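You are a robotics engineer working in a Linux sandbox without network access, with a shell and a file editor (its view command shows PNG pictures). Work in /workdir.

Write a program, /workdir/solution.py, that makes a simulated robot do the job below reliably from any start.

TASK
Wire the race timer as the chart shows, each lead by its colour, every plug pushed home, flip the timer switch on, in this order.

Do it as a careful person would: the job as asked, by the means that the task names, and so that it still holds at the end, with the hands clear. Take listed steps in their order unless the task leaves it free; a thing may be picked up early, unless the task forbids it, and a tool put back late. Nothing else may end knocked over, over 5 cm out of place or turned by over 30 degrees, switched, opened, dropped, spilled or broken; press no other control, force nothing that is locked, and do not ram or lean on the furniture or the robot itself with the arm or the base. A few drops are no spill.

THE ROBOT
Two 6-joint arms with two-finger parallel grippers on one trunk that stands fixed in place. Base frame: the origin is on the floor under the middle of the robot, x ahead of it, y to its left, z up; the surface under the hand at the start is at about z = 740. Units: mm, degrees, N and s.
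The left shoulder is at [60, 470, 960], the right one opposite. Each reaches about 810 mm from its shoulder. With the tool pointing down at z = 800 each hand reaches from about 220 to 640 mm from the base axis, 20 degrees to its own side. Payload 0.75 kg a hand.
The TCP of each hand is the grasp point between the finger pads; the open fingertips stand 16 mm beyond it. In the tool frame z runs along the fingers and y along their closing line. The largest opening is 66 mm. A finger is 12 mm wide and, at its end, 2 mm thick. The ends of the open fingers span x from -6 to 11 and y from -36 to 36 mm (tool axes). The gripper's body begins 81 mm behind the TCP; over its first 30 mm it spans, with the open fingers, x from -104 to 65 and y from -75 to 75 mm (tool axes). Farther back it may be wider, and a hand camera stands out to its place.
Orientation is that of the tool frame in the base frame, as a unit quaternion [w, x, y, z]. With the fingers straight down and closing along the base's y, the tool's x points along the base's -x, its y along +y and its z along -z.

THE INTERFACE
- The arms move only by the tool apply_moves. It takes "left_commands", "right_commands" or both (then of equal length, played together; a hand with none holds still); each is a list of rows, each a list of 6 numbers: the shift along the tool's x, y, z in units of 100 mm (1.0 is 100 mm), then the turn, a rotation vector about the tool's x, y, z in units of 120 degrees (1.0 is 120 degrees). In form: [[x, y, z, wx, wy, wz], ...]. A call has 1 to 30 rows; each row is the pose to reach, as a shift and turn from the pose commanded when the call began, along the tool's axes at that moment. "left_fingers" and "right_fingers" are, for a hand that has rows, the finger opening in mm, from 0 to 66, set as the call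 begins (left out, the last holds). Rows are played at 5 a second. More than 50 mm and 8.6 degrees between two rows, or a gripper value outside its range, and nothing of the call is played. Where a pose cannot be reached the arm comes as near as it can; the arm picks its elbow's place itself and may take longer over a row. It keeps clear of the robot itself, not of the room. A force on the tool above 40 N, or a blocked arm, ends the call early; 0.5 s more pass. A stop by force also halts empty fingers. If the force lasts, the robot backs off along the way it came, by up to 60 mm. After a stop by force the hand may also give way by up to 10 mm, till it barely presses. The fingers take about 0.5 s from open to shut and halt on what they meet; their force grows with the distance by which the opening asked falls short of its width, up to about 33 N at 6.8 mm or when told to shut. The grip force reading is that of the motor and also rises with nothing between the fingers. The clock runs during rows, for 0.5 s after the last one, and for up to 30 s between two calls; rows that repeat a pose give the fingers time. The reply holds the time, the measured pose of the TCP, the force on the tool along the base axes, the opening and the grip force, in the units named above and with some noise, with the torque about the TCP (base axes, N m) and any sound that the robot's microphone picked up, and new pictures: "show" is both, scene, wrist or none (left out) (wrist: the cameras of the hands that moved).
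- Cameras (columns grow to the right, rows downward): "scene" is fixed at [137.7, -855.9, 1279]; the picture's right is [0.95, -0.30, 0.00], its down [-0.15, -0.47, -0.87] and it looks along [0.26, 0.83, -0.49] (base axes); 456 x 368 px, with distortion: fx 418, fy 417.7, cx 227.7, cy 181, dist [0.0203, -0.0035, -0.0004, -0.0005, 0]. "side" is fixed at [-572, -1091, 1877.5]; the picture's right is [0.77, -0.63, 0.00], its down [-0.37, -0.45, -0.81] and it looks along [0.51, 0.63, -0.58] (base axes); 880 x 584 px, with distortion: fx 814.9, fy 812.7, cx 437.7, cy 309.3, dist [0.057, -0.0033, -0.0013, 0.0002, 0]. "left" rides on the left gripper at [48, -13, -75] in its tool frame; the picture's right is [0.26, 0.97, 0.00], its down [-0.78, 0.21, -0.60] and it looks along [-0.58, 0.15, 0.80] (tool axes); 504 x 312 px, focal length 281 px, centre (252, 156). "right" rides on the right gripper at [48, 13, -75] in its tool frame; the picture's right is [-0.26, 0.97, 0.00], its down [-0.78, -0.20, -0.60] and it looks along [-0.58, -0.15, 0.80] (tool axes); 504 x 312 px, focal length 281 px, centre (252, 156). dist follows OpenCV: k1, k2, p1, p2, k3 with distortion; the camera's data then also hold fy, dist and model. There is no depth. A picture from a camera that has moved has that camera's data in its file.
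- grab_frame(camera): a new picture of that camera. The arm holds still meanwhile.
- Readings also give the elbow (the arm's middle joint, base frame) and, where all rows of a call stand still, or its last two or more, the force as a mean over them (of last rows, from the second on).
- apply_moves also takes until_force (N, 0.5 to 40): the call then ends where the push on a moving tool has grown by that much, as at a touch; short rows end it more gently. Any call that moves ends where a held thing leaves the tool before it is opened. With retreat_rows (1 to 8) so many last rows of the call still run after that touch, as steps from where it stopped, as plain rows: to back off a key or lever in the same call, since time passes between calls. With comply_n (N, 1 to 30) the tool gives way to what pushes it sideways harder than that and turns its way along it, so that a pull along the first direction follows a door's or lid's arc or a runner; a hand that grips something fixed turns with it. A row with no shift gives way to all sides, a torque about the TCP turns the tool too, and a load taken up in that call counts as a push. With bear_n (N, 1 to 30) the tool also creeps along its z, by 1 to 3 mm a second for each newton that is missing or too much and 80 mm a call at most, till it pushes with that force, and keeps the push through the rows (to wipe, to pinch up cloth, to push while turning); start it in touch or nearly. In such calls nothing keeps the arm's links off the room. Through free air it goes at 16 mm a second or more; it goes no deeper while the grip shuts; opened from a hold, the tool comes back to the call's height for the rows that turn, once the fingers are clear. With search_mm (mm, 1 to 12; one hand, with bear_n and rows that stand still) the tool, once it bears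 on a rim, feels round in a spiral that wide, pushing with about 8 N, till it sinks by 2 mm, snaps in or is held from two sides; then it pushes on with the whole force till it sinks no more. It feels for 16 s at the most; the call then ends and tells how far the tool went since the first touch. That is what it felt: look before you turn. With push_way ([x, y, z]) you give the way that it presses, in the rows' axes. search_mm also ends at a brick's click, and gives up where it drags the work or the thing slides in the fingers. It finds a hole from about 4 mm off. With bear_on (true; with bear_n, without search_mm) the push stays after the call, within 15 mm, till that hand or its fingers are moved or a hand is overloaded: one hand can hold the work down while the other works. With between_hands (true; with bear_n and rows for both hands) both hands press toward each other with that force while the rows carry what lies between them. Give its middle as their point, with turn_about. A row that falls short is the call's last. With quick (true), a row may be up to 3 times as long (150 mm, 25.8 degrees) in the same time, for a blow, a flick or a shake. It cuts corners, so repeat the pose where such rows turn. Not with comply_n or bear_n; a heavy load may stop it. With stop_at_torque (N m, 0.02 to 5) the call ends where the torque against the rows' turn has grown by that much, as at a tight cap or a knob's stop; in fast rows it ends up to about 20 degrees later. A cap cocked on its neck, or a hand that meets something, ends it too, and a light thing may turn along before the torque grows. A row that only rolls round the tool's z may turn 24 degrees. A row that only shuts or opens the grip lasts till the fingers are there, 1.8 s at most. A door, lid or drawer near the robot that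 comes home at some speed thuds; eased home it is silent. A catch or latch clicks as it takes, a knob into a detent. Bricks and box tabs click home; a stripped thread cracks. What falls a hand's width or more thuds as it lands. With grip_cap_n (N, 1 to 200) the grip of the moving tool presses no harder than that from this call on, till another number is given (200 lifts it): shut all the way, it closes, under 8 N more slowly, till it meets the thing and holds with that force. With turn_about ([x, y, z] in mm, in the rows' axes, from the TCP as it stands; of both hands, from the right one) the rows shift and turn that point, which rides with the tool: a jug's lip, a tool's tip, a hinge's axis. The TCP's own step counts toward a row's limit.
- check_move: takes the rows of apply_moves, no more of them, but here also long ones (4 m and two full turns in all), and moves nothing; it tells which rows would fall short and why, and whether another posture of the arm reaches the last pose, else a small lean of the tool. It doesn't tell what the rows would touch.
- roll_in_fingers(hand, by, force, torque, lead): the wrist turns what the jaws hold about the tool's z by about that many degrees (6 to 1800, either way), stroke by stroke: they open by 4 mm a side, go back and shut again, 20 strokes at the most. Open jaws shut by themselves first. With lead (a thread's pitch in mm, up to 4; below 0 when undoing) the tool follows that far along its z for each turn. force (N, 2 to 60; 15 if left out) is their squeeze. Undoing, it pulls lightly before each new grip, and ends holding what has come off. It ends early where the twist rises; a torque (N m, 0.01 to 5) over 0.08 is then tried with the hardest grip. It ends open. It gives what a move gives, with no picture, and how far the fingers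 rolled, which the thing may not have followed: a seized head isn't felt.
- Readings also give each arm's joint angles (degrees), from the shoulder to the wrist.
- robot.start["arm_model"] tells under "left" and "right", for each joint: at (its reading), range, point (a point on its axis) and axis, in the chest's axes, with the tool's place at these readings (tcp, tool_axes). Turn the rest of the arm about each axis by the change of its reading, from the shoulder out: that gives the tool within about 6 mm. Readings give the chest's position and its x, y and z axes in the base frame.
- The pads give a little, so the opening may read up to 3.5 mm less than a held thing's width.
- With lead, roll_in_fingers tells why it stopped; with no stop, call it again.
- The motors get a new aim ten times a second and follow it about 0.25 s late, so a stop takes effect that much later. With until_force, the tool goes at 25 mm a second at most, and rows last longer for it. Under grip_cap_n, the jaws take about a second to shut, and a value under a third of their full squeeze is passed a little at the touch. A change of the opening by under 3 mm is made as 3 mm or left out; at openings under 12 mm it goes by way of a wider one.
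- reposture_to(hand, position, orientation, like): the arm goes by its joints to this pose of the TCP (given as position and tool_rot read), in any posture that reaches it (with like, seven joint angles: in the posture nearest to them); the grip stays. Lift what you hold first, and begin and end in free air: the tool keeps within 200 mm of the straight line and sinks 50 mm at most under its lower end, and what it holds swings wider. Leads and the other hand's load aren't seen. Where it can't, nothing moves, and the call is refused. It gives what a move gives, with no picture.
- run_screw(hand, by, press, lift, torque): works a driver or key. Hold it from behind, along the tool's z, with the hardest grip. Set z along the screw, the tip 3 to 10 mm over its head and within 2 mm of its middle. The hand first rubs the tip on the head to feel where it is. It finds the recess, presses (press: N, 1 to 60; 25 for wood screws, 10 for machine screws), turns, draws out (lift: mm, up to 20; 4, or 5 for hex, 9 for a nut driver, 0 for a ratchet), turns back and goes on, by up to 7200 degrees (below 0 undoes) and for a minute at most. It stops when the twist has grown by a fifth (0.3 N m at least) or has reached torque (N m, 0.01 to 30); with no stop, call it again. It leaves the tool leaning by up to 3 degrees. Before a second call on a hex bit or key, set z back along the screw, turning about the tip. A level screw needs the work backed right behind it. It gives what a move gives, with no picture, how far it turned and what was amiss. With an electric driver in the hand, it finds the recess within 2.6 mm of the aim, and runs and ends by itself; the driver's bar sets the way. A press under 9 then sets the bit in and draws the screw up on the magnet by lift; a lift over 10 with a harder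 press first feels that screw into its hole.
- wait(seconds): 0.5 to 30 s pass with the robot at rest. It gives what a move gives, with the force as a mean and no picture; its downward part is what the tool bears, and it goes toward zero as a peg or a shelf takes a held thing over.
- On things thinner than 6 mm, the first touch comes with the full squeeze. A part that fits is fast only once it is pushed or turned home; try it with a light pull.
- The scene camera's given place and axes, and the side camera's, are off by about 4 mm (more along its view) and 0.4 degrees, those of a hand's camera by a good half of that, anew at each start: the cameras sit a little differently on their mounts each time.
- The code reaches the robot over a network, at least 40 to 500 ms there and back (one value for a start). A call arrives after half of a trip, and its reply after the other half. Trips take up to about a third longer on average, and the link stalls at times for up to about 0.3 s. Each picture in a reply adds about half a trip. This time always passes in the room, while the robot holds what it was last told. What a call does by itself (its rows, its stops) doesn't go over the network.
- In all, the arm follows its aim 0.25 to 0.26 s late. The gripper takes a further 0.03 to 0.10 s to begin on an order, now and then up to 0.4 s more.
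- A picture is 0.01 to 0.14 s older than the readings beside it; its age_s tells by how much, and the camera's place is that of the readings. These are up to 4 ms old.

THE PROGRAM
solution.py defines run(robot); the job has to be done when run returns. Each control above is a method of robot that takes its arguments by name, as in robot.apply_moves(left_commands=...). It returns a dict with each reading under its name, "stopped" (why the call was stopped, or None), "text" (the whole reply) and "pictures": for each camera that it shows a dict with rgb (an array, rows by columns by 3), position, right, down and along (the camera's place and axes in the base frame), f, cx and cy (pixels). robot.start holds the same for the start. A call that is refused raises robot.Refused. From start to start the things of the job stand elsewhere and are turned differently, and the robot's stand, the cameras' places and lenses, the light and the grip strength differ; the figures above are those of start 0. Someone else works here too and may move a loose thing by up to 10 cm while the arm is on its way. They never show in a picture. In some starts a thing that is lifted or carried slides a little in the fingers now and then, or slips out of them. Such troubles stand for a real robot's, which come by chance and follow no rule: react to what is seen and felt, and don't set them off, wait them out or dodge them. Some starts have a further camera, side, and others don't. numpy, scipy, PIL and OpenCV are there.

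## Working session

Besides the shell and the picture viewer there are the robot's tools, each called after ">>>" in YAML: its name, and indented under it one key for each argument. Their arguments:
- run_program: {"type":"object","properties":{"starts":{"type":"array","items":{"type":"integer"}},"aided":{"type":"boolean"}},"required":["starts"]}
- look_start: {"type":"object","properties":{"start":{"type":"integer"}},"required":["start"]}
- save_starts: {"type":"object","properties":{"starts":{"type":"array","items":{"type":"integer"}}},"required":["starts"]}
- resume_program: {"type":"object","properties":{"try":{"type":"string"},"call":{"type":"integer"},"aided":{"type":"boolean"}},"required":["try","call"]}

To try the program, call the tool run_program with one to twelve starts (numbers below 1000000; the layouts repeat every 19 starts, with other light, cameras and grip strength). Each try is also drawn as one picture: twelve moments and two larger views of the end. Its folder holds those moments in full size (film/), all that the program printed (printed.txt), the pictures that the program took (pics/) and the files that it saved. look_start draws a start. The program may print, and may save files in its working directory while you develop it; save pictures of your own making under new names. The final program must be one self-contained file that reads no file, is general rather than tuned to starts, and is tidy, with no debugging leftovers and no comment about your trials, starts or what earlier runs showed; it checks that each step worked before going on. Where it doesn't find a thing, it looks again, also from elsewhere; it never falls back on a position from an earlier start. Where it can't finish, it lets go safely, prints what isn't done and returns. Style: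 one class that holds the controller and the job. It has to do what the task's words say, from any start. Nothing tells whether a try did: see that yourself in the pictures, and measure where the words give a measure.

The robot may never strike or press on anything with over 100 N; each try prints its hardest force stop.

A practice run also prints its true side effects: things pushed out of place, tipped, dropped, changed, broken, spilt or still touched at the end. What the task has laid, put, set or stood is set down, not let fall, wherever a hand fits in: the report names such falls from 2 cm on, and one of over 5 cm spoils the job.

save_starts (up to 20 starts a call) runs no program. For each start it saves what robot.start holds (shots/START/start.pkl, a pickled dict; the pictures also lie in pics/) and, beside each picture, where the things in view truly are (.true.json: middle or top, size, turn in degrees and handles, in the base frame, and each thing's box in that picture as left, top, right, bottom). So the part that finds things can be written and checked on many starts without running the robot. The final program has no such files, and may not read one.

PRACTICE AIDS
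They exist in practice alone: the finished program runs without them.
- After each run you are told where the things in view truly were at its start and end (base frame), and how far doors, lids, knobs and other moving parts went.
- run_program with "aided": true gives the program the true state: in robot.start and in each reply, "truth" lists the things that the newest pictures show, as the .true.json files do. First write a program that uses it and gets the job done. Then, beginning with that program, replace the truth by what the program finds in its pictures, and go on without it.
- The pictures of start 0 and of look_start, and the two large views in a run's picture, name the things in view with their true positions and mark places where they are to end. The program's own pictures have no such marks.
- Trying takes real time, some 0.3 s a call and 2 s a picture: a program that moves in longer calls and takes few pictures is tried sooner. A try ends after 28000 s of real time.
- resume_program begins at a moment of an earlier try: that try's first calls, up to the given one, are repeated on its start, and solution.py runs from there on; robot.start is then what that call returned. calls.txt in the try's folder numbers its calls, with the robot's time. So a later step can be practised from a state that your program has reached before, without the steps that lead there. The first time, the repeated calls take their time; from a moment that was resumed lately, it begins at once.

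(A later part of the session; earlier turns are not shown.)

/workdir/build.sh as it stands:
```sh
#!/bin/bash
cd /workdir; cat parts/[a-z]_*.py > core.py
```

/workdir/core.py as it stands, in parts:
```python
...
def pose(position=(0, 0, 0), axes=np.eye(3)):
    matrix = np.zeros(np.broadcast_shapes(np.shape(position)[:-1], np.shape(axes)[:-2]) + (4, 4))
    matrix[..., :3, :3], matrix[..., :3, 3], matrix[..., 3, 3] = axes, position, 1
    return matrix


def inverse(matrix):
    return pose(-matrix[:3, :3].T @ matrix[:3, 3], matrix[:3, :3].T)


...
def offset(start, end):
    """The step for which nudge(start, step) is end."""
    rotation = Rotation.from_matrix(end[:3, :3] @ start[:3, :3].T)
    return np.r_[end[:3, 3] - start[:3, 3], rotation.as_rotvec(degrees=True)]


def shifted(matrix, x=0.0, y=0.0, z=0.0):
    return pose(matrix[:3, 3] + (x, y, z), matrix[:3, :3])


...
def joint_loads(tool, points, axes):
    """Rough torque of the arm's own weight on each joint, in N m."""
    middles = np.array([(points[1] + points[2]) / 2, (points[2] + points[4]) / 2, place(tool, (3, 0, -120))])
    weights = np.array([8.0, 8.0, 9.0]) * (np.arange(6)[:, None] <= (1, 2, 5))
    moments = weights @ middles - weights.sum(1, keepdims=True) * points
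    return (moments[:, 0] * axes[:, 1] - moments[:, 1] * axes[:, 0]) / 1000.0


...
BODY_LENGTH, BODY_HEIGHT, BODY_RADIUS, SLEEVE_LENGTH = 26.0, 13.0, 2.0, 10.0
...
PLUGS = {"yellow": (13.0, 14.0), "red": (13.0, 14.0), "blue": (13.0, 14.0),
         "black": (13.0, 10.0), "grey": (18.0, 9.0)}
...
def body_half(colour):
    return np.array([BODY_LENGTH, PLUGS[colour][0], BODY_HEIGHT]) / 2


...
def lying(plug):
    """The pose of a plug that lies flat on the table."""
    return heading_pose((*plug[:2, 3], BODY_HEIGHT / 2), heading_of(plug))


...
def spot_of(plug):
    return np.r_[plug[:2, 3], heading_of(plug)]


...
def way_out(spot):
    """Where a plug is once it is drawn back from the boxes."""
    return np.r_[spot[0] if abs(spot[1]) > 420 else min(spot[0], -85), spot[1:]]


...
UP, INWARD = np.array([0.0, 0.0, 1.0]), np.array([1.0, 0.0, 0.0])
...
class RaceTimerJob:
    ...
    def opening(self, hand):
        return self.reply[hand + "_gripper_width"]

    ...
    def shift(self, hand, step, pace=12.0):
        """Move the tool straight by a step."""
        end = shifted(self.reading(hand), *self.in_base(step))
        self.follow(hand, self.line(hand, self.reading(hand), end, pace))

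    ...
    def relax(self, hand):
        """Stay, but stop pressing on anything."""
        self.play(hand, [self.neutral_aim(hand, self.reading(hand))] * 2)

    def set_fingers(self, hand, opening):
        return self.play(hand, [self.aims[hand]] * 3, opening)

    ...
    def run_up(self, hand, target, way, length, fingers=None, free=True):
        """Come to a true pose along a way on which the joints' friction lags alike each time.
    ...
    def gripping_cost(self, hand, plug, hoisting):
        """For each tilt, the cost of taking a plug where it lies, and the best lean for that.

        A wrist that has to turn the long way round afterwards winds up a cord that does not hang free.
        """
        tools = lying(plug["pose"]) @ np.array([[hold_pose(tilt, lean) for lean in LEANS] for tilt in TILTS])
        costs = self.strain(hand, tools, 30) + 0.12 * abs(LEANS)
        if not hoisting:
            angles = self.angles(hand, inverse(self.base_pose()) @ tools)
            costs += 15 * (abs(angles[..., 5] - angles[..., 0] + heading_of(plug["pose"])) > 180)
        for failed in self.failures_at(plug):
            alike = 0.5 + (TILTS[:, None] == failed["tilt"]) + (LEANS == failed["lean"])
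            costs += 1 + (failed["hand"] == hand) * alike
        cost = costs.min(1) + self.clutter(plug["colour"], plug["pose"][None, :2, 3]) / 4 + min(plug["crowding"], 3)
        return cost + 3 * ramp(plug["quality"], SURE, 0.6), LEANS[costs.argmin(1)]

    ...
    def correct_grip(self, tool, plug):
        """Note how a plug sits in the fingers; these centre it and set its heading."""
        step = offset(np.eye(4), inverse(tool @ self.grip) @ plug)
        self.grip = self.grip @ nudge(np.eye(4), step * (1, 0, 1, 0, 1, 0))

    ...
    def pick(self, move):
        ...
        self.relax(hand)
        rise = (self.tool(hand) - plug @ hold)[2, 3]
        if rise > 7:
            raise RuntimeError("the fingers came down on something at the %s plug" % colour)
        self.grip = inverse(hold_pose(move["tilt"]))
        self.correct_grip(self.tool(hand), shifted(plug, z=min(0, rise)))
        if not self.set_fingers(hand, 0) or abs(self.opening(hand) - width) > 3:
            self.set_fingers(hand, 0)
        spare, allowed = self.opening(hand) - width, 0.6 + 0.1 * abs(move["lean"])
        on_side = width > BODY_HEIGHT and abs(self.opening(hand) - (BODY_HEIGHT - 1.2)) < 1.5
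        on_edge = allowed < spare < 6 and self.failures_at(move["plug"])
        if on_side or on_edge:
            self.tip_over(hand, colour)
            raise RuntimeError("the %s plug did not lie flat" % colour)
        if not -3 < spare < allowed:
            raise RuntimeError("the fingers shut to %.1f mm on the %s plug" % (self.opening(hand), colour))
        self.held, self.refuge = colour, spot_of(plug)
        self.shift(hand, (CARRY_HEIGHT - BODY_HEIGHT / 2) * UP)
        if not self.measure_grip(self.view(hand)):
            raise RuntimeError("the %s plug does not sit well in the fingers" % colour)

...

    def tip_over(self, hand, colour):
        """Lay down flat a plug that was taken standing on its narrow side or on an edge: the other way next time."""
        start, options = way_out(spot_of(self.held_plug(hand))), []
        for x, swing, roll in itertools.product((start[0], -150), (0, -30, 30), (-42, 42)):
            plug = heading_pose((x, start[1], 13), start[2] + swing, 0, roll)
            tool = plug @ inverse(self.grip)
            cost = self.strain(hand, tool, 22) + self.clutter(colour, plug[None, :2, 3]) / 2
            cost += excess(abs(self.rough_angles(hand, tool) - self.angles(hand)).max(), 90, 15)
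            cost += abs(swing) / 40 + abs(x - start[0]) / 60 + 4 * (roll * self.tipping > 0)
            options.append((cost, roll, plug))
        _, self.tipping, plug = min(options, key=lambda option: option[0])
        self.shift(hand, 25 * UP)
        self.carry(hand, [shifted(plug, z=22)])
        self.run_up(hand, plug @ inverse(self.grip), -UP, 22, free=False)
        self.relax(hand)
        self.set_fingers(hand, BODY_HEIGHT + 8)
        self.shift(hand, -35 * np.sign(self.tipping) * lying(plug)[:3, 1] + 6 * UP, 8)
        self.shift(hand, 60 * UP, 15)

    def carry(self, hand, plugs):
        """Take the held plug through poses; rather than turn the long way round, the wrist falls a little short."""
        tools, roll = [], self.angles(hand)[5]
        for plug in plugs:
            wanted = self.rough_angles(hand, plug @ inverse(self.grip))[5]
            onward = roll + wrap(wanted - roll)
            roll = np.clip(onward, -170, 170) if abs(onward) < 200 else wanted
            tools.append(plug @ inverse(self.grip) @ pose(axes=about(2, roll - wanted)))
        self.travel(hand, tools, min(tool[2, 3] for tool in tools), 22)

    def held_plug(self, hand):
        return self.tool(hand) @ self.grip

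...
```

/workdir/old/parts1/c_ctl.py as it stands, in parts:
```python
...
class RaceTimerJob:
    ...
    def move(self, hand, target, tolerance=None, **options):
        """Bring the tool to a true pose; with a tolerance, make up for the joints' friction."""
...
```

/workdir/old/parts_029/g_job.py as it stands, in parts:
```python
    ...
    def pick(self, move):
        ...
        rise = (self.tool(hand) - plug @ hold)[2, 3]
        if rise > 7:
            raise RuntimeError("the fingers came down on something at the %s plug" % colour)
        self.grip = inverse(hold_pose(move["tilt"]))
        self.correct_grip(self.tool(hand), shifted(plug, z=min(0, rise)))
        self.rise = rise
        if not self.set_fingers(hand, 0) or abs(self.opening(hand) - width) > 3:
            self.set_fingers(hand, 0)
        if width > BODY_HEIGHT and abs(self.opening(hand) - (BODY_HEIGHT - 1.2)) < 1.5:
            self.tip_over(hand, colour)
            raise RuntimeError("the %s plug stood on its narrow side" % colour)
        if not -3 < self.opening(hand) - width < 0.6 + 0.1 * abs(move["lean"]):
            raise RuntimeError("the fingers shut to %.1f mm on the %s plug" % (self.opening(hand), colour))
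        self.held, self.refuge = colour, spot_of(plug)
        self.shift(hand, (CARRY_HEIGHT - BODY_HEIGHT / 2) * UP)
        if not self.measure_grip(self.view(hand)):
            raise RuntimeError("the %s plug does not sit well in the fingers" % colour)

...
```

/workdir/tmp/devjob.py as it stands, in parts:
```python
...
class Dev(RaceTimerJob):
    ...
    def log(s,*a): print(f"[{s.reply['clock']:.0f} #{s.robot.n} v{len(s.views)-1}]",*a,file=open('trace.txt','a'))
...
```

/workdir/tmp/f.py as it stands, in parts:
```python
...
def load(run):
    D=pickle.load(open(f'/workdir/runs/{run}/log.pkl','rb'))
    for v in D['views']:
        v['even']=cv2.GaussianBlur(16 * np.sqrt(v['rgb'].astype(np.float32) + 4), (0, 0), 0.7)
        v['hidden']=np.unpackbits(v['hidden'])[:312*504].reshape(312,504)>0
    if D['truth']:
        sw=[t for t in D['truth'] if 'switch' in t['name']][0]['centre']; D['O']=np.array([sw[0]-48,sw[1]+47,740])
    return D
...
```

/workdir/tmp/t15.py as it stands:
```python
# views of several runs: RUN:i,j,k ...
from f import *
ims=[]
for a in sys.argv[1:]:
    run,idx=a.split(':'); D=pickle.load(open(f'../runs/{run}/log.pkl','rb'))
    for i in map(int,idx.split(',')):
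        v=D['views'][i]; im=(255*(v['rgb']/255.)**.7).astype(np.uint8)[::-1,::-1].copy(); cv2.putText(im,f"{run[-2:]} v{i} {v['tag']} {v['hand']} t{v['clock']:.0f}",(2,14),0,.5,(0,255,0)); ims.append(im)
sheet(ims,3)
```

```bash
cd /workdir; d=$(ls -d runs/*_start117 | tail -1); echo $d; cat $d/trace.txt | cut -c1-200
```

```text
runs/035_start117
[1330 #18 v8]   pick black left t 20 lean 0 ->  battery cost 0.0 q 0.99 crowd 0.0 [-161.8  263. ] 90
[1346 #26 v10]   SETBACK the fingers shut to 16.7 mm on the black plug
[1352 #31 v10] [(array([-13.,  80.,  40.]), -91.0, 90), (array([-165.,  263.,    9.]), 0.0, 90)]
[1356 #33 v11]   pick black left t 14 lean 0 ->  battery cost 2.7 q 0.97 crowd 0.0 [-163.8  263.5] 90
[1386 #48 v13]   tipped 42
[1386 #48 v13]   SETBACK the black plug did not lie flat
[1392 #53 v13] [(array([-13.,  80.,  40.]), -91.0, 90), (array([-169.,  262.,    9.]), 4.0, 90)]
[1396 #55 v14]   pick black left t 28 lean 10 ->  battery cost 4.6 q 0.97 crowd 0.0 [-167.8  262.2] 94
[1426 #70 v16]   tipped 42
[1426 #70 v16]   SETBACK the black plug did not lie flat
[1432 #75 v16] [(array([-13.,  80.,  40.]), -91.0, 90), (array([-172.,  260.,    9.]), 6.0, 90)]
[1436 #77 v17]   pick black left t 8 lean 0 ->  battery cost 7.2 q 0.96 crowd 0.0 [-170.9  260.5] 97
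[1466 #92 v19]   tipped 42
[1466 #92 v19]   SETBACK the black plug did not lie flat
[1471 #97 v19] [(array([-13.,  80.,  40.]), -91.0, 90), (array([-177.,  259.,    9.]), 11.0, 89)]
[1475 #99 v20]   pick black left t 20 lean 18 ->  battery cost 9.2 q 0.96 crowd 0.0 [-175.4  259.1] 100
[1506 #114 v22]   tipped 42
[1506 #114 v22]   SETBACK the black plug did not lie flat
[1511 #119 v22] [(array([-13.,  80.,  40.]), -91.0, 90), (array([-181.,  257.,    9.]), 11.0, 90)]
[1516 #121 v23]   pick black left t 14 lean 10 ->  battery cost 10.9 q 0.96 crowd 0.0 [-179.7  257.1] 102
[1546 #136 v25]   tipped 42
[1546 #136 v25]   SETBACK the black plug did not lie flat
[1551 #141 v25] [(array([-13.,  80.,  40.]), -91.0, 90), (array([-185.,  255.,    9.]), 15.0, 89)]
[1551 #143 v25] END [('black', array([-185.,  255.])), ('yellow', array([155., 551.])), ('yellow', array([-213.,  404.]))]
```

```bash
cd /workdir/tmp; export OMP_NUM_THREADS=1 OPENBLAS_NUM_THREADS=1; cat > u2.py <<'E'
from f import *
D=load(sys.argv[1]); line=''
for hand,aim,rd,tool,r,n in D['calls']:
    w=r[hand+'_gripper_width']
    if w<20: line+=' #%d z%.0f w%.1f'%(n,tool[2,3],w)
    elif line: print(line); line=''
E
python u2.py 035_start117; python t15.py 035_start117:10,13,16,19,22,25
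```

```text
 #25 z18 w16.7 #26 z18 w16.7 #27 z19 w16.7 #28 z20 w16.7
 #40 z17 w16.6 #41 z17 w16.6 #42 z46 w16.6 #43 z47 w16.6 #44 z19 w16.6 #45 z19 w16.6
 #62 z21 w16.1 #63 z21 w16.1 #64 z49 w16.1 #65 z50 w16.0 #66 z23 w16.0 #67 z23 w16.0
 #84 z18 w17.0 #85 z18 w17.0 #86 z48 w17.0 #87 z48 w16.9 #88 z19 w16.9 #89 z19 w16.9
 #106 z22 w16.6 #107 z22 w16.6 #108 z53 w16.6 #109 z51 w16.6 #110 z23 w16.6 #111 z23 w16.6
 #128 z20 w16.7 #129 z20 w16.7 #130 z49 w16.7 #131 z48 w16.7 #132 z21 w16.7 #133 z21 w16.7
```

View /workdir/tmp/z.png

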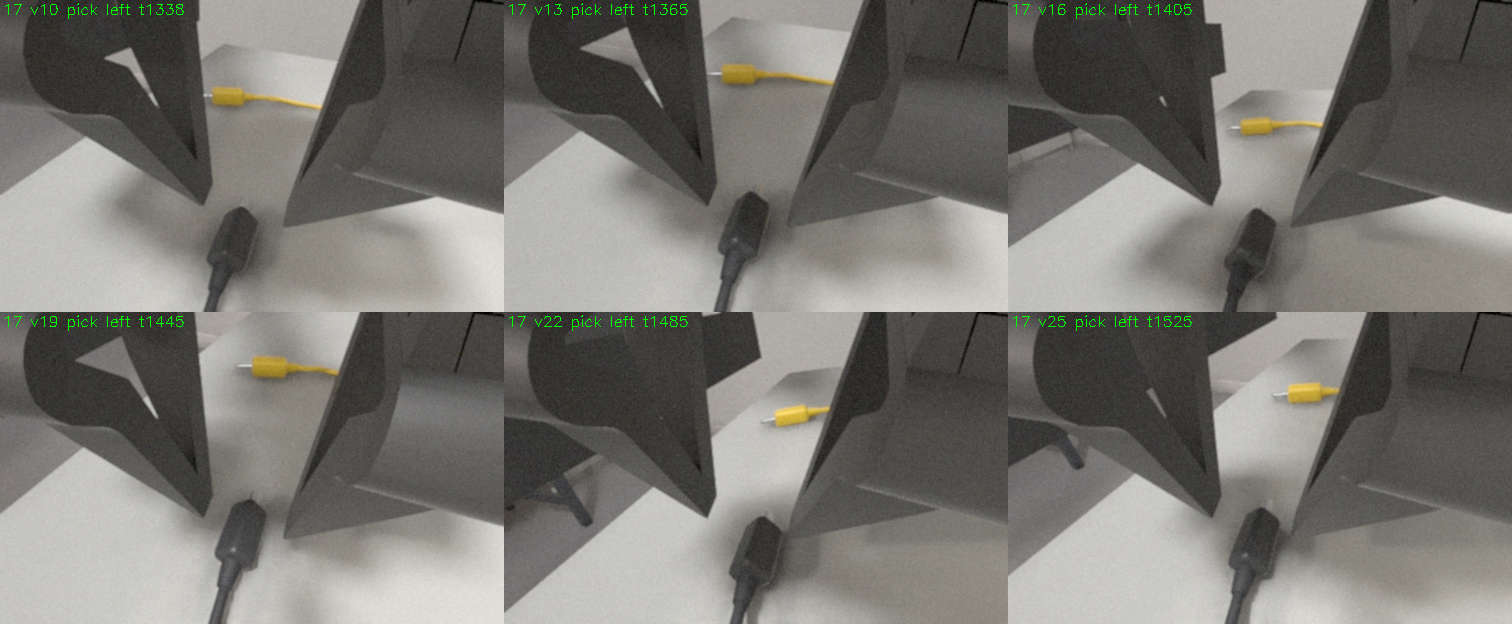

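```bash
cd /workdir; python - <<'E'
p='parts/g_job.py'; s=open(p).read()
a=s[s.index('        spare, allowed = self.opening'):s.index('        self.held, self.refuge = colour')]
b='''        if width > BODY_HEIGHT and abs(self.opening(hand) - (BODY_HEIGHT - 1.2)) < 1.5:
            self.tip_over(hand, colour)
            raise RuntimeError("the %s plug stood on its narrow side" % colour)
        widest = width + 0.6 + 0.1 * abs(move["lean"])
        if widest < self.opening(hand) < width + 5:
            self.square_grip(hand, colour)
        if not width - 3 < self.opening(hand) < widest:
            raise RuntimeError("the fingers shut to %.1f mm on the %s plug" % (self.opening(hand), colour))
'''
s=s.replace(a,b)
a=s[s.index('    def tip_over('):s.index('        start, options = way_out(spot_of(self.held_plug(hand))), []')]
b='''    def roll_over(self, hand, colour):
        """Set a plug down rolled to one side, to the other the next time, and open the fingers. Gives its pose."""
'''
s=s.replace(a,b)
a=s[s.index('        self.set_fingers(hand, BODY_HEIGHT + 8)'):s.index('    def carry(')]
b='''        self.set_fingers(hand, max(BODY_HEIGHT + 8, self.opening(hand) + 5))
        return plug

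    def tip_over(self, hand, colour):
        """Lay a plug that is held by its wide sides down on one of these."""
        plug = self.roll_over(hand, colour)
        self.shift(hand, -35 * np.sign(self.tipping) * lying(plug)[:3, 1] + 6 * UP, 8)
        self.shift(hand, 60 * UP, 15)

    def square_grip(self, hand, colour):
        """Change from a plug's edges to its sides: let go, it springs back onto the edge on which its cord holds it."""
        plug = self.roll_over(hand, colour)
        self.correct_grip(self.tool(hand), shifted(plug, z=math.hypot(*body_half(colour)[1:]) - plug[2, 3]))
        self.set_fingers(hand, 0)

'''
s=s.replace(a,b)
open(p,'w').write(s)
p='parts/f_plan.py'; s=open(p).read()
s=s.replace('costs += 1 + (failed["hand"] == hand) * alike','costs += 1.5 + (failed["hand"] == hand) * alike')
open(p,'w').write(s)
p='tmp/devjob.py'; s=open(p).read()
s+='''    def square_grip(s,hand,colour):
        w=s.opening(hand); g=s.grip; super().square_grip(hand,colour); s.log('  squared',s.tipping,w,'->',s.opening(hand),offset(np.eye(4),inverse(g)@s.grip))
'''
open(p,'w').write(s)
E
./build.sh; python tmp/lint.py core.py; sed -i 's/range(6)/range(4)/' solution.py
```

```text
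unused top ['RaceTimerJob']
unused methods ['__init__', 'do_job']
unused attrs set()
```

>>> resume_program:
  try: "032_start117"
  call: 599
  aided: true

```text
start 117: the program ran to its end; ended at 1502 s after 113 calls; force stops 0; side effects: none; picture: runs/036_start117/film.png
truly, at the start (base frame, mm): red lead middle [321.0, 150.0, 743.0]; red plug middle [287.0, 360.0, 746.0], turned 5.0 degrees; red plug middle [363.0, -58.0, 746.0], turned -169.0 degrees; black lead middle [263.0, -133.0, 743.0]; black plug middle [248.0, 3.0, 746.0], turned 6.0 degrees; black plug middle [278.0, -269.0, 746.0], turned -174.0 degrees; grey lead middle [354.0, 353.0, 743.0]; grey plug middle [387.0, 484.0, 746.0], turned -16.0 degrees; grey plug middle [320.0, 221.0, 746.0], turned 164.0 degrees; blue lead middle [313.0, -215.0, 743.0]; blue plug middle [326.0, -1.0, 746.0], turned -3.0 degrees; blue plug middle [300.0, -428.0, 746.0], turned 177.0 degrees; yellow lead middle [446.0, -89.0, 743.0]; yellow plug middle [442.0, 109.0, 746.0], turned 1.0 degrees; yellow plug middle [451.0, -288.0, 746.0], turned -179.0 degrees; timer switch middle [528.0, -12.0, 816.0], slid to 0.0 (shut 0.0, open 15.0)
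truly, at the end (base frame, mm): red lead middle [381.0, -98.0, 759.0]; red plug middle [469.0, -240.0, 780.0], turned -90.0 degrees; red plug middle [469.0, 35.0, 780.0], turned -90.0 degrees; black lead middle [397.0, 151.0, 765.0]; black plug middle [467.0, 115.0, 780.0], turned -90.0 degrees; black plug middle [466.0, 210.0, 781.0], turned -21.0 degrees; grey lead middle [395.0, -86.0, 766.0]; grey plug middle [466.0, -140.0, 781.0], turned -90.0 degrees; blue lead middle [381.0, -148.0, 759.0]; blue plug middle [469.0, -5.0, 780.0], turned -89.0 degrees; blue plug middle [469.0, -280.0, 780.0], turned -90.0 degrees; yellow lead middle [450.0, 515.0, 743.0]; yellow plug middle [635.0, 586.0, 747.0], turned -72.0 degrees; yellow plug middle [267.0, 439.0, 747.0], turned 109.0 degrees; timer switch middle [528.0, -12.0, 816.0], slid to 0.0 (shut 0.0, open 15.0)
truly, parts that move: timer switch slides from 0 (shut) to 15 (open) mm: 0 at the start, 0 to 0 on the way, 0 at the end
MARK ready t 1330.1 call 18
Setback: the black plug did not go home in the battery socket
```

```bash
cd /workdir; d=$(ls -d runs/*_start117 | tail -1); echo $d; cat $d/trace.txt | cut -c1-200
```

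```text
runs/036_start117
[1330 #18 v8]   pick black left t 20 lean 0 ->  battery cost 0.0 q 0.99 crowd 0.0 [-161.8  262.9] 90
[1358 #32 v10]   squared 42 16.8 -> 11.9 [-0.8  0.  -0.4  0.  -0.2  0. ]
[1359 #34 v11]   held w 11.9 fit 0.94 0.79 0.48 Fz -3 grip [ 0.7 -0.2 -0.4] truth (array([-172.,  264.,   71.]), 4.0, 88)
[1369 #37 v12]    sight line_up (np.True_, True) tip [-20.3   0.1   6.4] -> [-27.3  -0.3   6.6] dgrip [-6.8 -1.1  0.1] fit 0.65 37 74 true (array([-24. ,   0.1,   2. ]), 115.0, 87)
[1372 #39 v13]    sight line_up (np.True_, True) tip [-15.4   0.2  -0.3] -> [-15.4   0.2  -0.4] dgrip [ 0.2 -0.6 -0.4] fit 0.73 40 76 true (array([-12. ,   0.1,  -5. ]), 105.0, 86)
[1377 #41 v13]    felt -1.9
[1380 #43 v14]    sight line_up (np.True_, True) tip [-15.9   0.1  -0.3] -> [-15.7  -0.   -0.4] dgrip [ 0.3 -0.5 -0.4] fit 0.79 40 75 true (array([-13. ,   0.1,  -4. ]), 102.0, 86)
[1392 #48 v14]    push 0.0 10:-0.5(-1.5,-8) 14:-0.2(-3.6,-13) 
[1395 #50 v14]    back True -35.6
[1398 #52 v15]    sight line_up (np.True_, True) tip [-16.4  -0.3   0.3] -> [-16.2  -0.3   0.3] dgrip [ 0.2 -0.4 -0.3] fit 0.85 47 77 true (array([-14. ,   0.1,  -3. ]), 101.0, 85)
[1402 #54 v15]    felt -1.7
[1406 #56 v16]    sight line_up (np.True_, True) tip [-16.1  -0.3  -0.4] -> [-15.   -0.3  -0.4] dgrip [ 1.2 -0.2 -0.1] fit 0.73 48 73 true (array([-14. ,   0.1,  -4. ]), 92.0, 85)
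[1418 #61 v16]    push 1.0 10:0.8(-3.2,-7) 14:1.3(-2.0,-12) 
[1420 #63 v16]    back True -35.0
[1420 #63 v16]   SETBACK the black plug did not go home in the battery socket
[1435 #72 v16]   put [(array([-13.,  80.]), 0), (array([-160.,  261.]), 86)]
[1439 #76 v16] [(array([-13.,  80.,  40.]), -90.0, 90), (array([-160.,  261.,    8.]), -4.0, 90)]
[1446 #80 v18]   pick black left t 14 lean 0 ->  battery cost 3.2 q 0.98 crowd 0.0 [-158.8  260.8] 86
[1462 #89 v21]   held w 11.9 fit 0.98 0.85 0.77 Fz 14 grip [-2.4 -1.1  0.8] truth (array([-161.,  263.,   69.]), 142.0, 89)
[1470 #92 v22]    sight line_up (np.True_, True) tip [-15.7   1.1   0. ] -> [-14.9   1.    0.8] dgrip [ 1.2 -0.3 -0.1] fit 0.70 50 63 true (array([-13. ,   1.1,  -1. ]), 145.0, 89)
[1474 #94 v22]    felt -0.9
[1477 #96 v23]    sight line_up (np.True_, True) tip [-15.9  -0.1  -0.3] -> [-15.7  -0.2  -0.4] dgrip [ 0.3 -0.2 -0.1] fit 0.65 46 61 true (array([-14. ,   0.1,  -2. ]), 127.0, 89)
[1498 #104 v23]    push 2.4 10:-0.1(-1.9,-8) 14:3.9(-4.0,-3) 18:5.0(-3.5,-13) 21:5.9(-3.6,-15) 24:9.3S(-3.0,-14) 
[1502 #106 v23]   IN battery
[1502 #107 v23] [(array([-13.,  80.,  40.]), -90.0, 90), (array([-14., 175.,  41.]), -21.0, 88)]
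[1502 #109 v23] END [('yellow', array([155., 551.])), ('yellow', array([-213.,  404.]))]
```

```bash
cd /workdir; python - <<'E'
p='parts/g_job.py'; s=open(p).read()
a=s[s.index('    def square_grip('):s.index('    def carry(')]
b='''    def square_grip(self, hand, colour):
        """Change from the edges of a plug to its sides, where its twisted cord keeps it standing on an edge.

        Let go in rolled fingers, it springs back and so faces them. These take it by its top,
        come upright, and slide down it, open too little to let it roll.
        """
        plug = lying(self.roll_over(hand, colour))
        self.set_fingers(hand, 0)
        self.shift(hand, 25 * UP)
        self.carry(hand, [shifted(plug, z=25)])
        self.run_up(hand, shifted(plug @ inverse(self.grip), z=-3), -UP, 25, free=False)
        self.set_fingers(hand, PLUGS[colour][0] + 3)
        self.relax(hand)
        self.set_fingers(hand, 0)

'''
s=s.replace(a,b)
open(p,'w').write(s)
E
./build.sh; python tmp/lint.py core.py
```

```text
unused top ['RaceTimerJob']
unused methods ['__init__', 'do_job']
unused attrs set()
```

>>> resume_program:
  try: "032_start117"
  call: 599
  aided: true

```text
start 117: the program ran to its end; ended at 1735 s after 237 calls; force stops 0; side effects: none; picture: runs/037_start117/film.png
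truly, at the start (base frame, mm): red lead middle [321.0, 150.0, 743.0]; red plug middle [287.0, 360.0, 746.0], turned 5.0 degrees; red plug middle [363.0, -58.0, 746.0], turned -169.0 degrees; black lead middle [263.0, -133.0, 743.0]; black plug middle [248.0, 3.0, 746.0], turned 6.0 degrees; black plug middle [278.0, -269.0, 746.0], turned -174.0 degrees; grey lead middle [354.0, 353.0, 743.0]; grey plug middle [387.0, 484.0, 746.0], turned -16.0 degrees; grey plug middle [320.0, 221.0, 746.0], turned 164.0 degrees; blue lead middle [313.0, -215.0, 743.0]; blue plug middle [326.0, -1.0, 746.0], turned -3.0 degrees; blue plug middle [300.0, -428.0, 746.0], turned 177.0 degrees; yellow lead middle [446.0, -89.0, 743.0]; yellow plug middle [442.0, 109.0, 746.0], turned 1.0 degrees; yellow plug middle [451.0, -288.0, 746.0], turned -179.0 degrees; timer switch middle [528.0, -12.0, 816.0], slid to 0.0 (shut 0.0, open 15.0)
truly, at the end (base frame, mm): red lead middle [381.0, -98.0, 759.0]; red plug middle [469.0, -240.0, 780.0], turned -90.0 degrees; red plug middle [469.0, 35.0, 780.0], turned -90.0 degrees; black lead middle [397.0, 151.0, 765.0]; black plug middle [467.0, 115.0, 780.0], turned -89.0 degrees; black plug middle [466.0, 210.0, 781.0], turned 7.0 degrees; grey lead middle [395.0, -86.0, 766.0]; grey plug middle [466.0, -140.0, 781.0], turned -90.0 degrees; blue lead middle [381.0, -148.0, 759.0]; blue plug middle [469.0, -5.0, 780.0], turned -89.0 degrees; blue plug middle [469.0, -280.0, 780.0], turned -90.0 degrees; yellow lead middle [450.0, 515.0, 743.0]; yellow plug middle [635.0, 586.0, 747.0], turned -72.0 degrees; yellow plug middle [267.0, 439.0, 747.0], turned 109.0 degrees; timer switch middle [528.0, -12.0, 816.0], slid to 0.0 (shut 0.0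, open 15.0)
truly, parts that move: timer switch slides from 0 (shut) to 15 (open) mm: 0 at the start, 0 to 0 on the way, 0 at the end
MARK ready t 1330.4 call 18
Setback: the black plug did not go home in the battery socket
Setback: the black plug did not go home in the battery socket
Setback: the black plug did not go home in the battery socket
```

```bash
cd /workdir; d=$(ls -d runs/*_start117 | tail -1); echo $d; cat $d/trace.txt | cut -c1-200; cd tmp; OMP_NUM_THREADS=1 python u2.py $(basename $d) | cut -c1-300
```

```text
runs/037_start117
[1330 #18 v8]   pick black left t 20 lean 0 ->  battery cost 0.0 q 0.99 crowd 0.0 [-161.7  263.2] 90
[1369 #38 v10]   squared 42 16.8 -> 11.9 [0. 0. 0. 0. 0. 0.]
[1371 #40 v11]   held w 11.9 fit 0.97 0.80 0.74 Fz -3 grip [-2.7 -0.2  0.7] truth (array([-164.,  264.,   72.]), -132.0, 92)
[1379 #43 v12]    sight line_up (np.True_, True) tip [-19.9   0.5   5.9] -> [-20.5   0.4   7. ] dgrip [-0.2 -0.1 -0.2] fit 0.76 37 82 true (array([-20. ,   0.1,   7. ]), 237.0, 92)
[1383 #45 v13]    sight line_up (np.True_, True) tip [-16.5  -0.1  -0.3] -> [-16.6   0.   -0.3] dgrip [-0.1 -0.2  0. ] fit 0.77 32 73 true (array([-16. ,   0.1,   0. ]), 242.0, 92)
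[1387 #47 v13]    felt 0.1
[1391 #49 v14]    sight line_up (np.True_, True) tip [-15.6   0.3  -0.5] -> [-15.6   0.2  -0.5] dgrip [ 0.1 -0.  -0.1] fit 0.76 42 75 true (array([-15. ,   0.1,   0. ]), 239.0, 91)
[1403 #54 v14]    push 2.0 10:-0.5(-0.4,-6) 14:-0.1(-2.9,-6) 
[1405 #56 v14]    back True -35.8
[1408 #58 v15]    sight line_up (np.True_, True) tip [-16.3  -0.    0.4] -> [-16.6   0.    0.6] dgrip [-0.2 -0.   0.3] fit 0.83 44 74 true (array([-16. ,   0.1,   1. ]), 93.0, 83)
[1413 #60 v15]    felt 0.5
[1416 #62 v16]    sight line_up (np.True_, True) tip [-15.9  -1.   -0.3] -> [-15.8  -1.1  -0.5] dgrip [ 0.1 -0.   0.4] fit 0.73 39 72 true (array([-15. ,  -0.9,   0. ]), 91.0, 83)
[1428 #67 v16]    push -0.2 10:-0.3(-1.3,-7) 14:0.1(-3.2,-15) 
[1431 #69 v16]    back True -35.9
[1431 #69 v16]   SETBACK the black plug did not go home in the battery socket
[1445 #78 v16]   put [(array([-13.,  80.]), 0), (array([-162.,  260.]), 87)]
[1450 #82 v16] [(array([-13.,  80.,  40.]), -90.0, 90), (array([-162.,  260.,    8.]), -3.0, 90)]
[1456 #86 v18]   pick black left t 14 lean 0 ->  battery cost 3.2 q 0.96 crowd 0.0 [-161.1  260.4] 88
[1473 #95 v21]   held w 12.0 fit 0.98 0.91 0.79 Fz 12 grip [-0.4 -0.   0.4] truth (array([-163.,  262.,   71.]), 119.0, 87)
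[1480 #98 v22]    sight line_up (np.True_, True) tip [-15.8   0.7   0.2] -> [-15.3   0.4   1.3] dgrip [ 1.1  0.  -0. ] fit 0.77 41 59 true (array([-15. ,   0.1,   2. ]), 114.0, 86)
[1485 #100 v22]    felt 0.7
[1488 #102 v23]    sight line_up (np.True_, True) tip [-16.5   0.6  -0.3] -> [-16.5   0.6   0. ] dgrip [ 0.1  0.  -0.2] fit 0.67 40 56 true (array([-16. ,   0.1,   0. ]), 113.0, 85)
[1500 #107 v23]    push 0.1 10:-0.2(-4.1,-6) 14:2.6(-3.4,-5) 
[1503 #109 v23]    back True -35.9
[1506 #111 v24]    sight line_up (np.True_, True) tip [-16.3  -0.7   0.1] -> [-17.3  -0.7  -0.1] dgrip [-0.9 -0.1  0.4] fit 0.64 39 58 true (array([-16. ,  -0.9,   0. ]), 92.0, 82)
[1510 #113 v24]    felt -0.0
[1514 #115 v25]    sight line_up (np.True_, True) tip [-16.2   0.4   0.1] -> [-16.    0.4  -0.1] dgrip [ 0.2 -0.   0.6] fit 0.61 45 58 true (array([-15. ,   0.1,   0. ]), 91.0, 82)
[1525 #120 v25]    push 2.3 10:0.0(-3.1,-7) 14:0.9(-4.6,-10) 
[1528 #122 v25]    back True -36.7
[1528 #122 v25]   SETBACK the black plug did not go home in the battery socket
[1542 #131 v25]   put [(array([-13.,  80.]), 0), (array([-161.,  258.]), 84)]
[1547 #135 v25] [(array([-13.,  80.,  40.]), -90.0, 90), (array([-161.,  258.,    8.]), -6.0, 90)]
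[1554 #139 v27]   pick black left t 28 lean 10 ->  battery cost 5.6 q 0.98 crowd 0.0 [-160.1  257.4] 85
[1571 #148 v30]   held w 11.8 fit 0.98 0.70 0.66 Fz 12 grip [-0.5 -3.   0.7] truth (array([-163.,  258.,   70.]), -3.0, 89)
[1580 #151 v31]    sight line_up (np.True_, True) tip [-15.2   0.5   0.3] -> [-13.9   1.    0.8] dgrip [ 1.7  0.2 -0.1] fit 0.76 61 101 true (array([-13. ,   1.1,   0. ]), 37.0, 89)
[1584 #153 v31]    felt 0.2
[1587 #155 v32]    sight line_up (np.True_, True) tip [-15.8  -1.3   0.4] -> [-15.8  -1.2   0.5] dgrip [-0.  -0.1 -0.1] fit 0.72 65 97 true (array([-15. ,  -0.9,   0. ]), 68.0, 89)
[1599 #160 v32]    push -0.2 10:0.1(-1.7,-9) 14:0.3(-2.0,-13) 
[1602 #162 v32]    back True -36.9
[1605 #164 v33]    sight line_up (np.True_, True) tip [-15.1   0.4   0.5] -> [-15.2   0.6   0.6] dgrip [ 0.1  0.  -0.2] fit 0.79 61 95 true (array([-15. ,   0.1,   0. ]), 66.0, 89)
[1610 #166 v33]    felt 0.3
[1613 #168 v34]    sight line_up (np.True_, True) tip [-17.3  -0.2  -0.5] -> [-17.4  -0.2  -0.4] dgrip [ 0.1 -0.   0. ] fit 0.69 60 90 true (array([-17. ,   0.1,  -1. ]), 74.0, 89)
[1625 #173 v34]    push 2.4 10:0.5(-2.3,-6) 14:1.7(-3.3,-5) 
[1628 #175 v34]    back True -36.2
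[1628 #175 v34]   SETBACK the black plug did not go home in the battery socket
[1643 #184 v34]   put [(array([-13.,  80.]), 1), (array([-160.,  255.]), 82)]
[1647 #188 v34] [(array([-13.,  80.,  40.]), -89.0, 90), (array([-160.,  255.,    7.]), -8.0, 90)]
[1654 #192 v36]   pick black left t 8 lean -10 ->  battery cost 8.0 q 0.99 crowd 0.0 [-159.   255.2] 82
[1671 #201 v39]   held w 11.9 fit 0.98 0.92 0.83 Fz 17 grip [ 0.6 -3.3  0.6] truth (array([-159.,  257.,   70.]), 171.0, 90)
[1678 #204 v40]    sight line_up (np.True_, True) tip [-17.5  -2.3  -0.5] -> [-16.9  -2.5   0.1] dgrip [ 1.  -0.2  0.3] fit 0.82 38 49 true (array([-16. ,  -2.9,  -1. ]), 30.0, 89)
[1683 #206 v40]    felt -0.7
[1686 #208 v41]    sight line_up (np.True_, True) tip [-15.5   1.    0.2] -> [-15.5   0.8   0.2] dgrip [ 0.2 -0.1  0. ] fit 0.83 45 51 true (array([-14. ,   1.1,  -1. ]), -1.0, 90)
[1698 #213 v41]    push 0.0 10:0.1(-3.5,-10) 14:0.3(-1.9,-13) 
[1701 #215 v41]    back True -35.9
[1704 #217 v42]    sight line_up (np.True_, True) tip [-16.5   0.2   0.4] -> [-16.3   0.2   0.4] dgrip [ 0.3 -0.1 -0.1] fit 0.70 38 48 true (array([-15. ,   0.1,  -1. ]), 2.0, 90)
[1709 #219 v42]    felt -0.3
[1712 #221 v43]    sight line_up (np.True_, True) tip [-15.4  -0.5  -0.6] -> [-15.2  -0.6  -0.8] dgrip [ 0.3 -0.1 -0. ] fit 0.80 42 50 true (array([-15. ,  -0.9,  -2. ]), -2.0, 90)
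[1730 #228 v43]    push 3.1 10:4.1(-4.4,-4) 14:5.0(-4.3,-10) 18:5.9(-4.1,-14) 21:9.5S(-2.5,-10) 
[1734 #230 v43]   IN battery
[1734 #231 v43] [(array([-13.,  80.,  40.]), -89.0, 90), (array([-14., 175.,  41.]), 7.0, 88)]
[1734 #233 v43] END [('yellow', array([155., 551.])), ('yellow', array([-213.,  404.]))]
 #25 z18 w16.8 #26 z18 w16.8 #27 z47 w16.8 #28 z48 w16.8 #29 z19 w16.8 #30 z19 w16.8
 #32 z20 w11.9 #33 z48 w11.9 #34 z46 w11.9 #35 z22 w11.8 #36 z17 w17.2 #37 z18 w15.8 #38 z19 w11.9 #39 z81 w11.9 #41 z81 w11.9 #42 z57 w11.9 #44 z51 w11.9 #46 z40 w11.9 #47 z41 w11.9 #48 z51 w11.9 #50 z51 w11.9 #51 z51 w11.9 #52 z52 w11.8 #53 z54 w11.9 #54 z53 w11.9 #55 z55 w11.9 #56 z56 w11.9 #57 z
 #93 z18 w12.0 #94 z79 w12.0 #96 z80 w12.0 #97 z51 w11.9 #99 z41 w11.9 #100 z42 w11.9 #101 z51 w11.9 #103 z49 w11.9 #104 z49 w11.9 #105 z54 w11.8 #106 z54 w11.9 #107 z54 w11.9 #108 z56 w11.9 #109 z58 w11.8 #110 z51 w11.8 #112 z41 w11.8 #113 z41 w11.8 #114 z51 w11.8 #116 z54 w11.8 #117 z54 w11.8 #118
 #146 z21 w11.9 #147 z83 w11.8 #149 z81 w11.8 #150 z55 w11.8 #152 z43 w11.8 #153 z42 w11.8 #154 z55 w11.8 #156 z51 w11.8 #157 z51 w11.8 #158 z54 w11.8 #159 z54 w11.8 #160 z52 w11.8 #161 z54 w11.8 #162 z55 w11.8 #163 z55 w11.8 #165 z44 w11.8 #166 z41 w11.8 #167 z54 w11.8 #169 z54 w11.8 #170 z55 w11.8
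 #199 z21 w11.9 #200 z83 w11.9 #202 z83 w11.9 #203 z54 w11.9 #205 z43 w11.9 #206 z45 w11.9 #207 z54 w11.9 #209 z54 w11.9 #210 z54 w11.9 #211 z58 w11.9 #212 z56 w11.9 #213 z54 w11.9 #214 z56 w11.9 #215 z57 w11.8 #216 z55 w11.8 #218 z43 w11.8 #219 z43 w11.8 #220 z54 w11.8 #222 z54 w11.8 #223 z54 w11.8
```

```bash
cd /workdir && ls && ls parts old tmp && cat final.sh && wc -l parts/* old/solution_032.py
```

```text
__pycache__
build.sh
core.py
final.sh
old
parts
pics
runs
shots
solution.py
start0
tmp
old:
core1.py
core_020.py
e_job_v019.py
parts1
parts_020
parts_029
solution_032.py
v019

parts:
a_geo.py
b_see.py
c_plug.py
d_cord.py
e_ctl.py
f_plan.py
g_job.py

tmp:
__pycache__
a.py
b.py
ba.py
c.py
core_old.py
crop.py
d.py
dets_019_start40.pkl
dets_019_start41.pkl
dets_019_start43.pkl
dets_019_start46.pkl
dets_019_start47.pkl
dets_019_start48.pkl
dets_019_start49.pkl
dets_019_start50.pkl
dev.py
devjob.py
drags.pkl
e.py
f.py
fit.py
g.py
g2.py
geo.py
h.py
i.py
j.py
kin.py
lay.py
lint.py
m.png
mont.py
pc.py
plot.py
pv.py
res.pkl
res2.pkl
rod.py
roll.sh
rows.pkl
s1.txt
s2.txt
sheet.py
sheet0.png
sheet12.png
sheet18.png
sheet6.png
sim.py
stub.py
t1.py
t10.py
t11.py
t12.py
t13.py
t14.py
t15.py
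t16.py
t17.py
t18.py
t19.py
t2.py
t20.py
t21.py
t22.py
t23.py
t24.py
t25.py
t26.py
t27.py
t28.py
t29.py
t3.py
t30.py
t31.py
t32.py
t33.py
t4.py
t5.py
t6.py
t7.py
t8.py
t9.py
tr.py
tr.sh
u1.py
u2.py
u3.py
v.py
views.pkl
z.png
z1.png
zoom.py
#!/bin/bash
cd /workdir; ./build.sh; { cat core.py; printf '\n\ndef run(robot):\n    RaceTimerJob(robot).do_job()\n'; } > solution.py; python tmp/lint.py solution.py
   205 parts/a_geo.py
   341 parts/b_see.py
   227 parts/c_plug.py
   171 parts/d_cord.py
   358 parts/e_ctl.py
   289 parts/f_plan.py
   416 parts/g_job.py
  1974 old/solution_032.py
  3981 total
```

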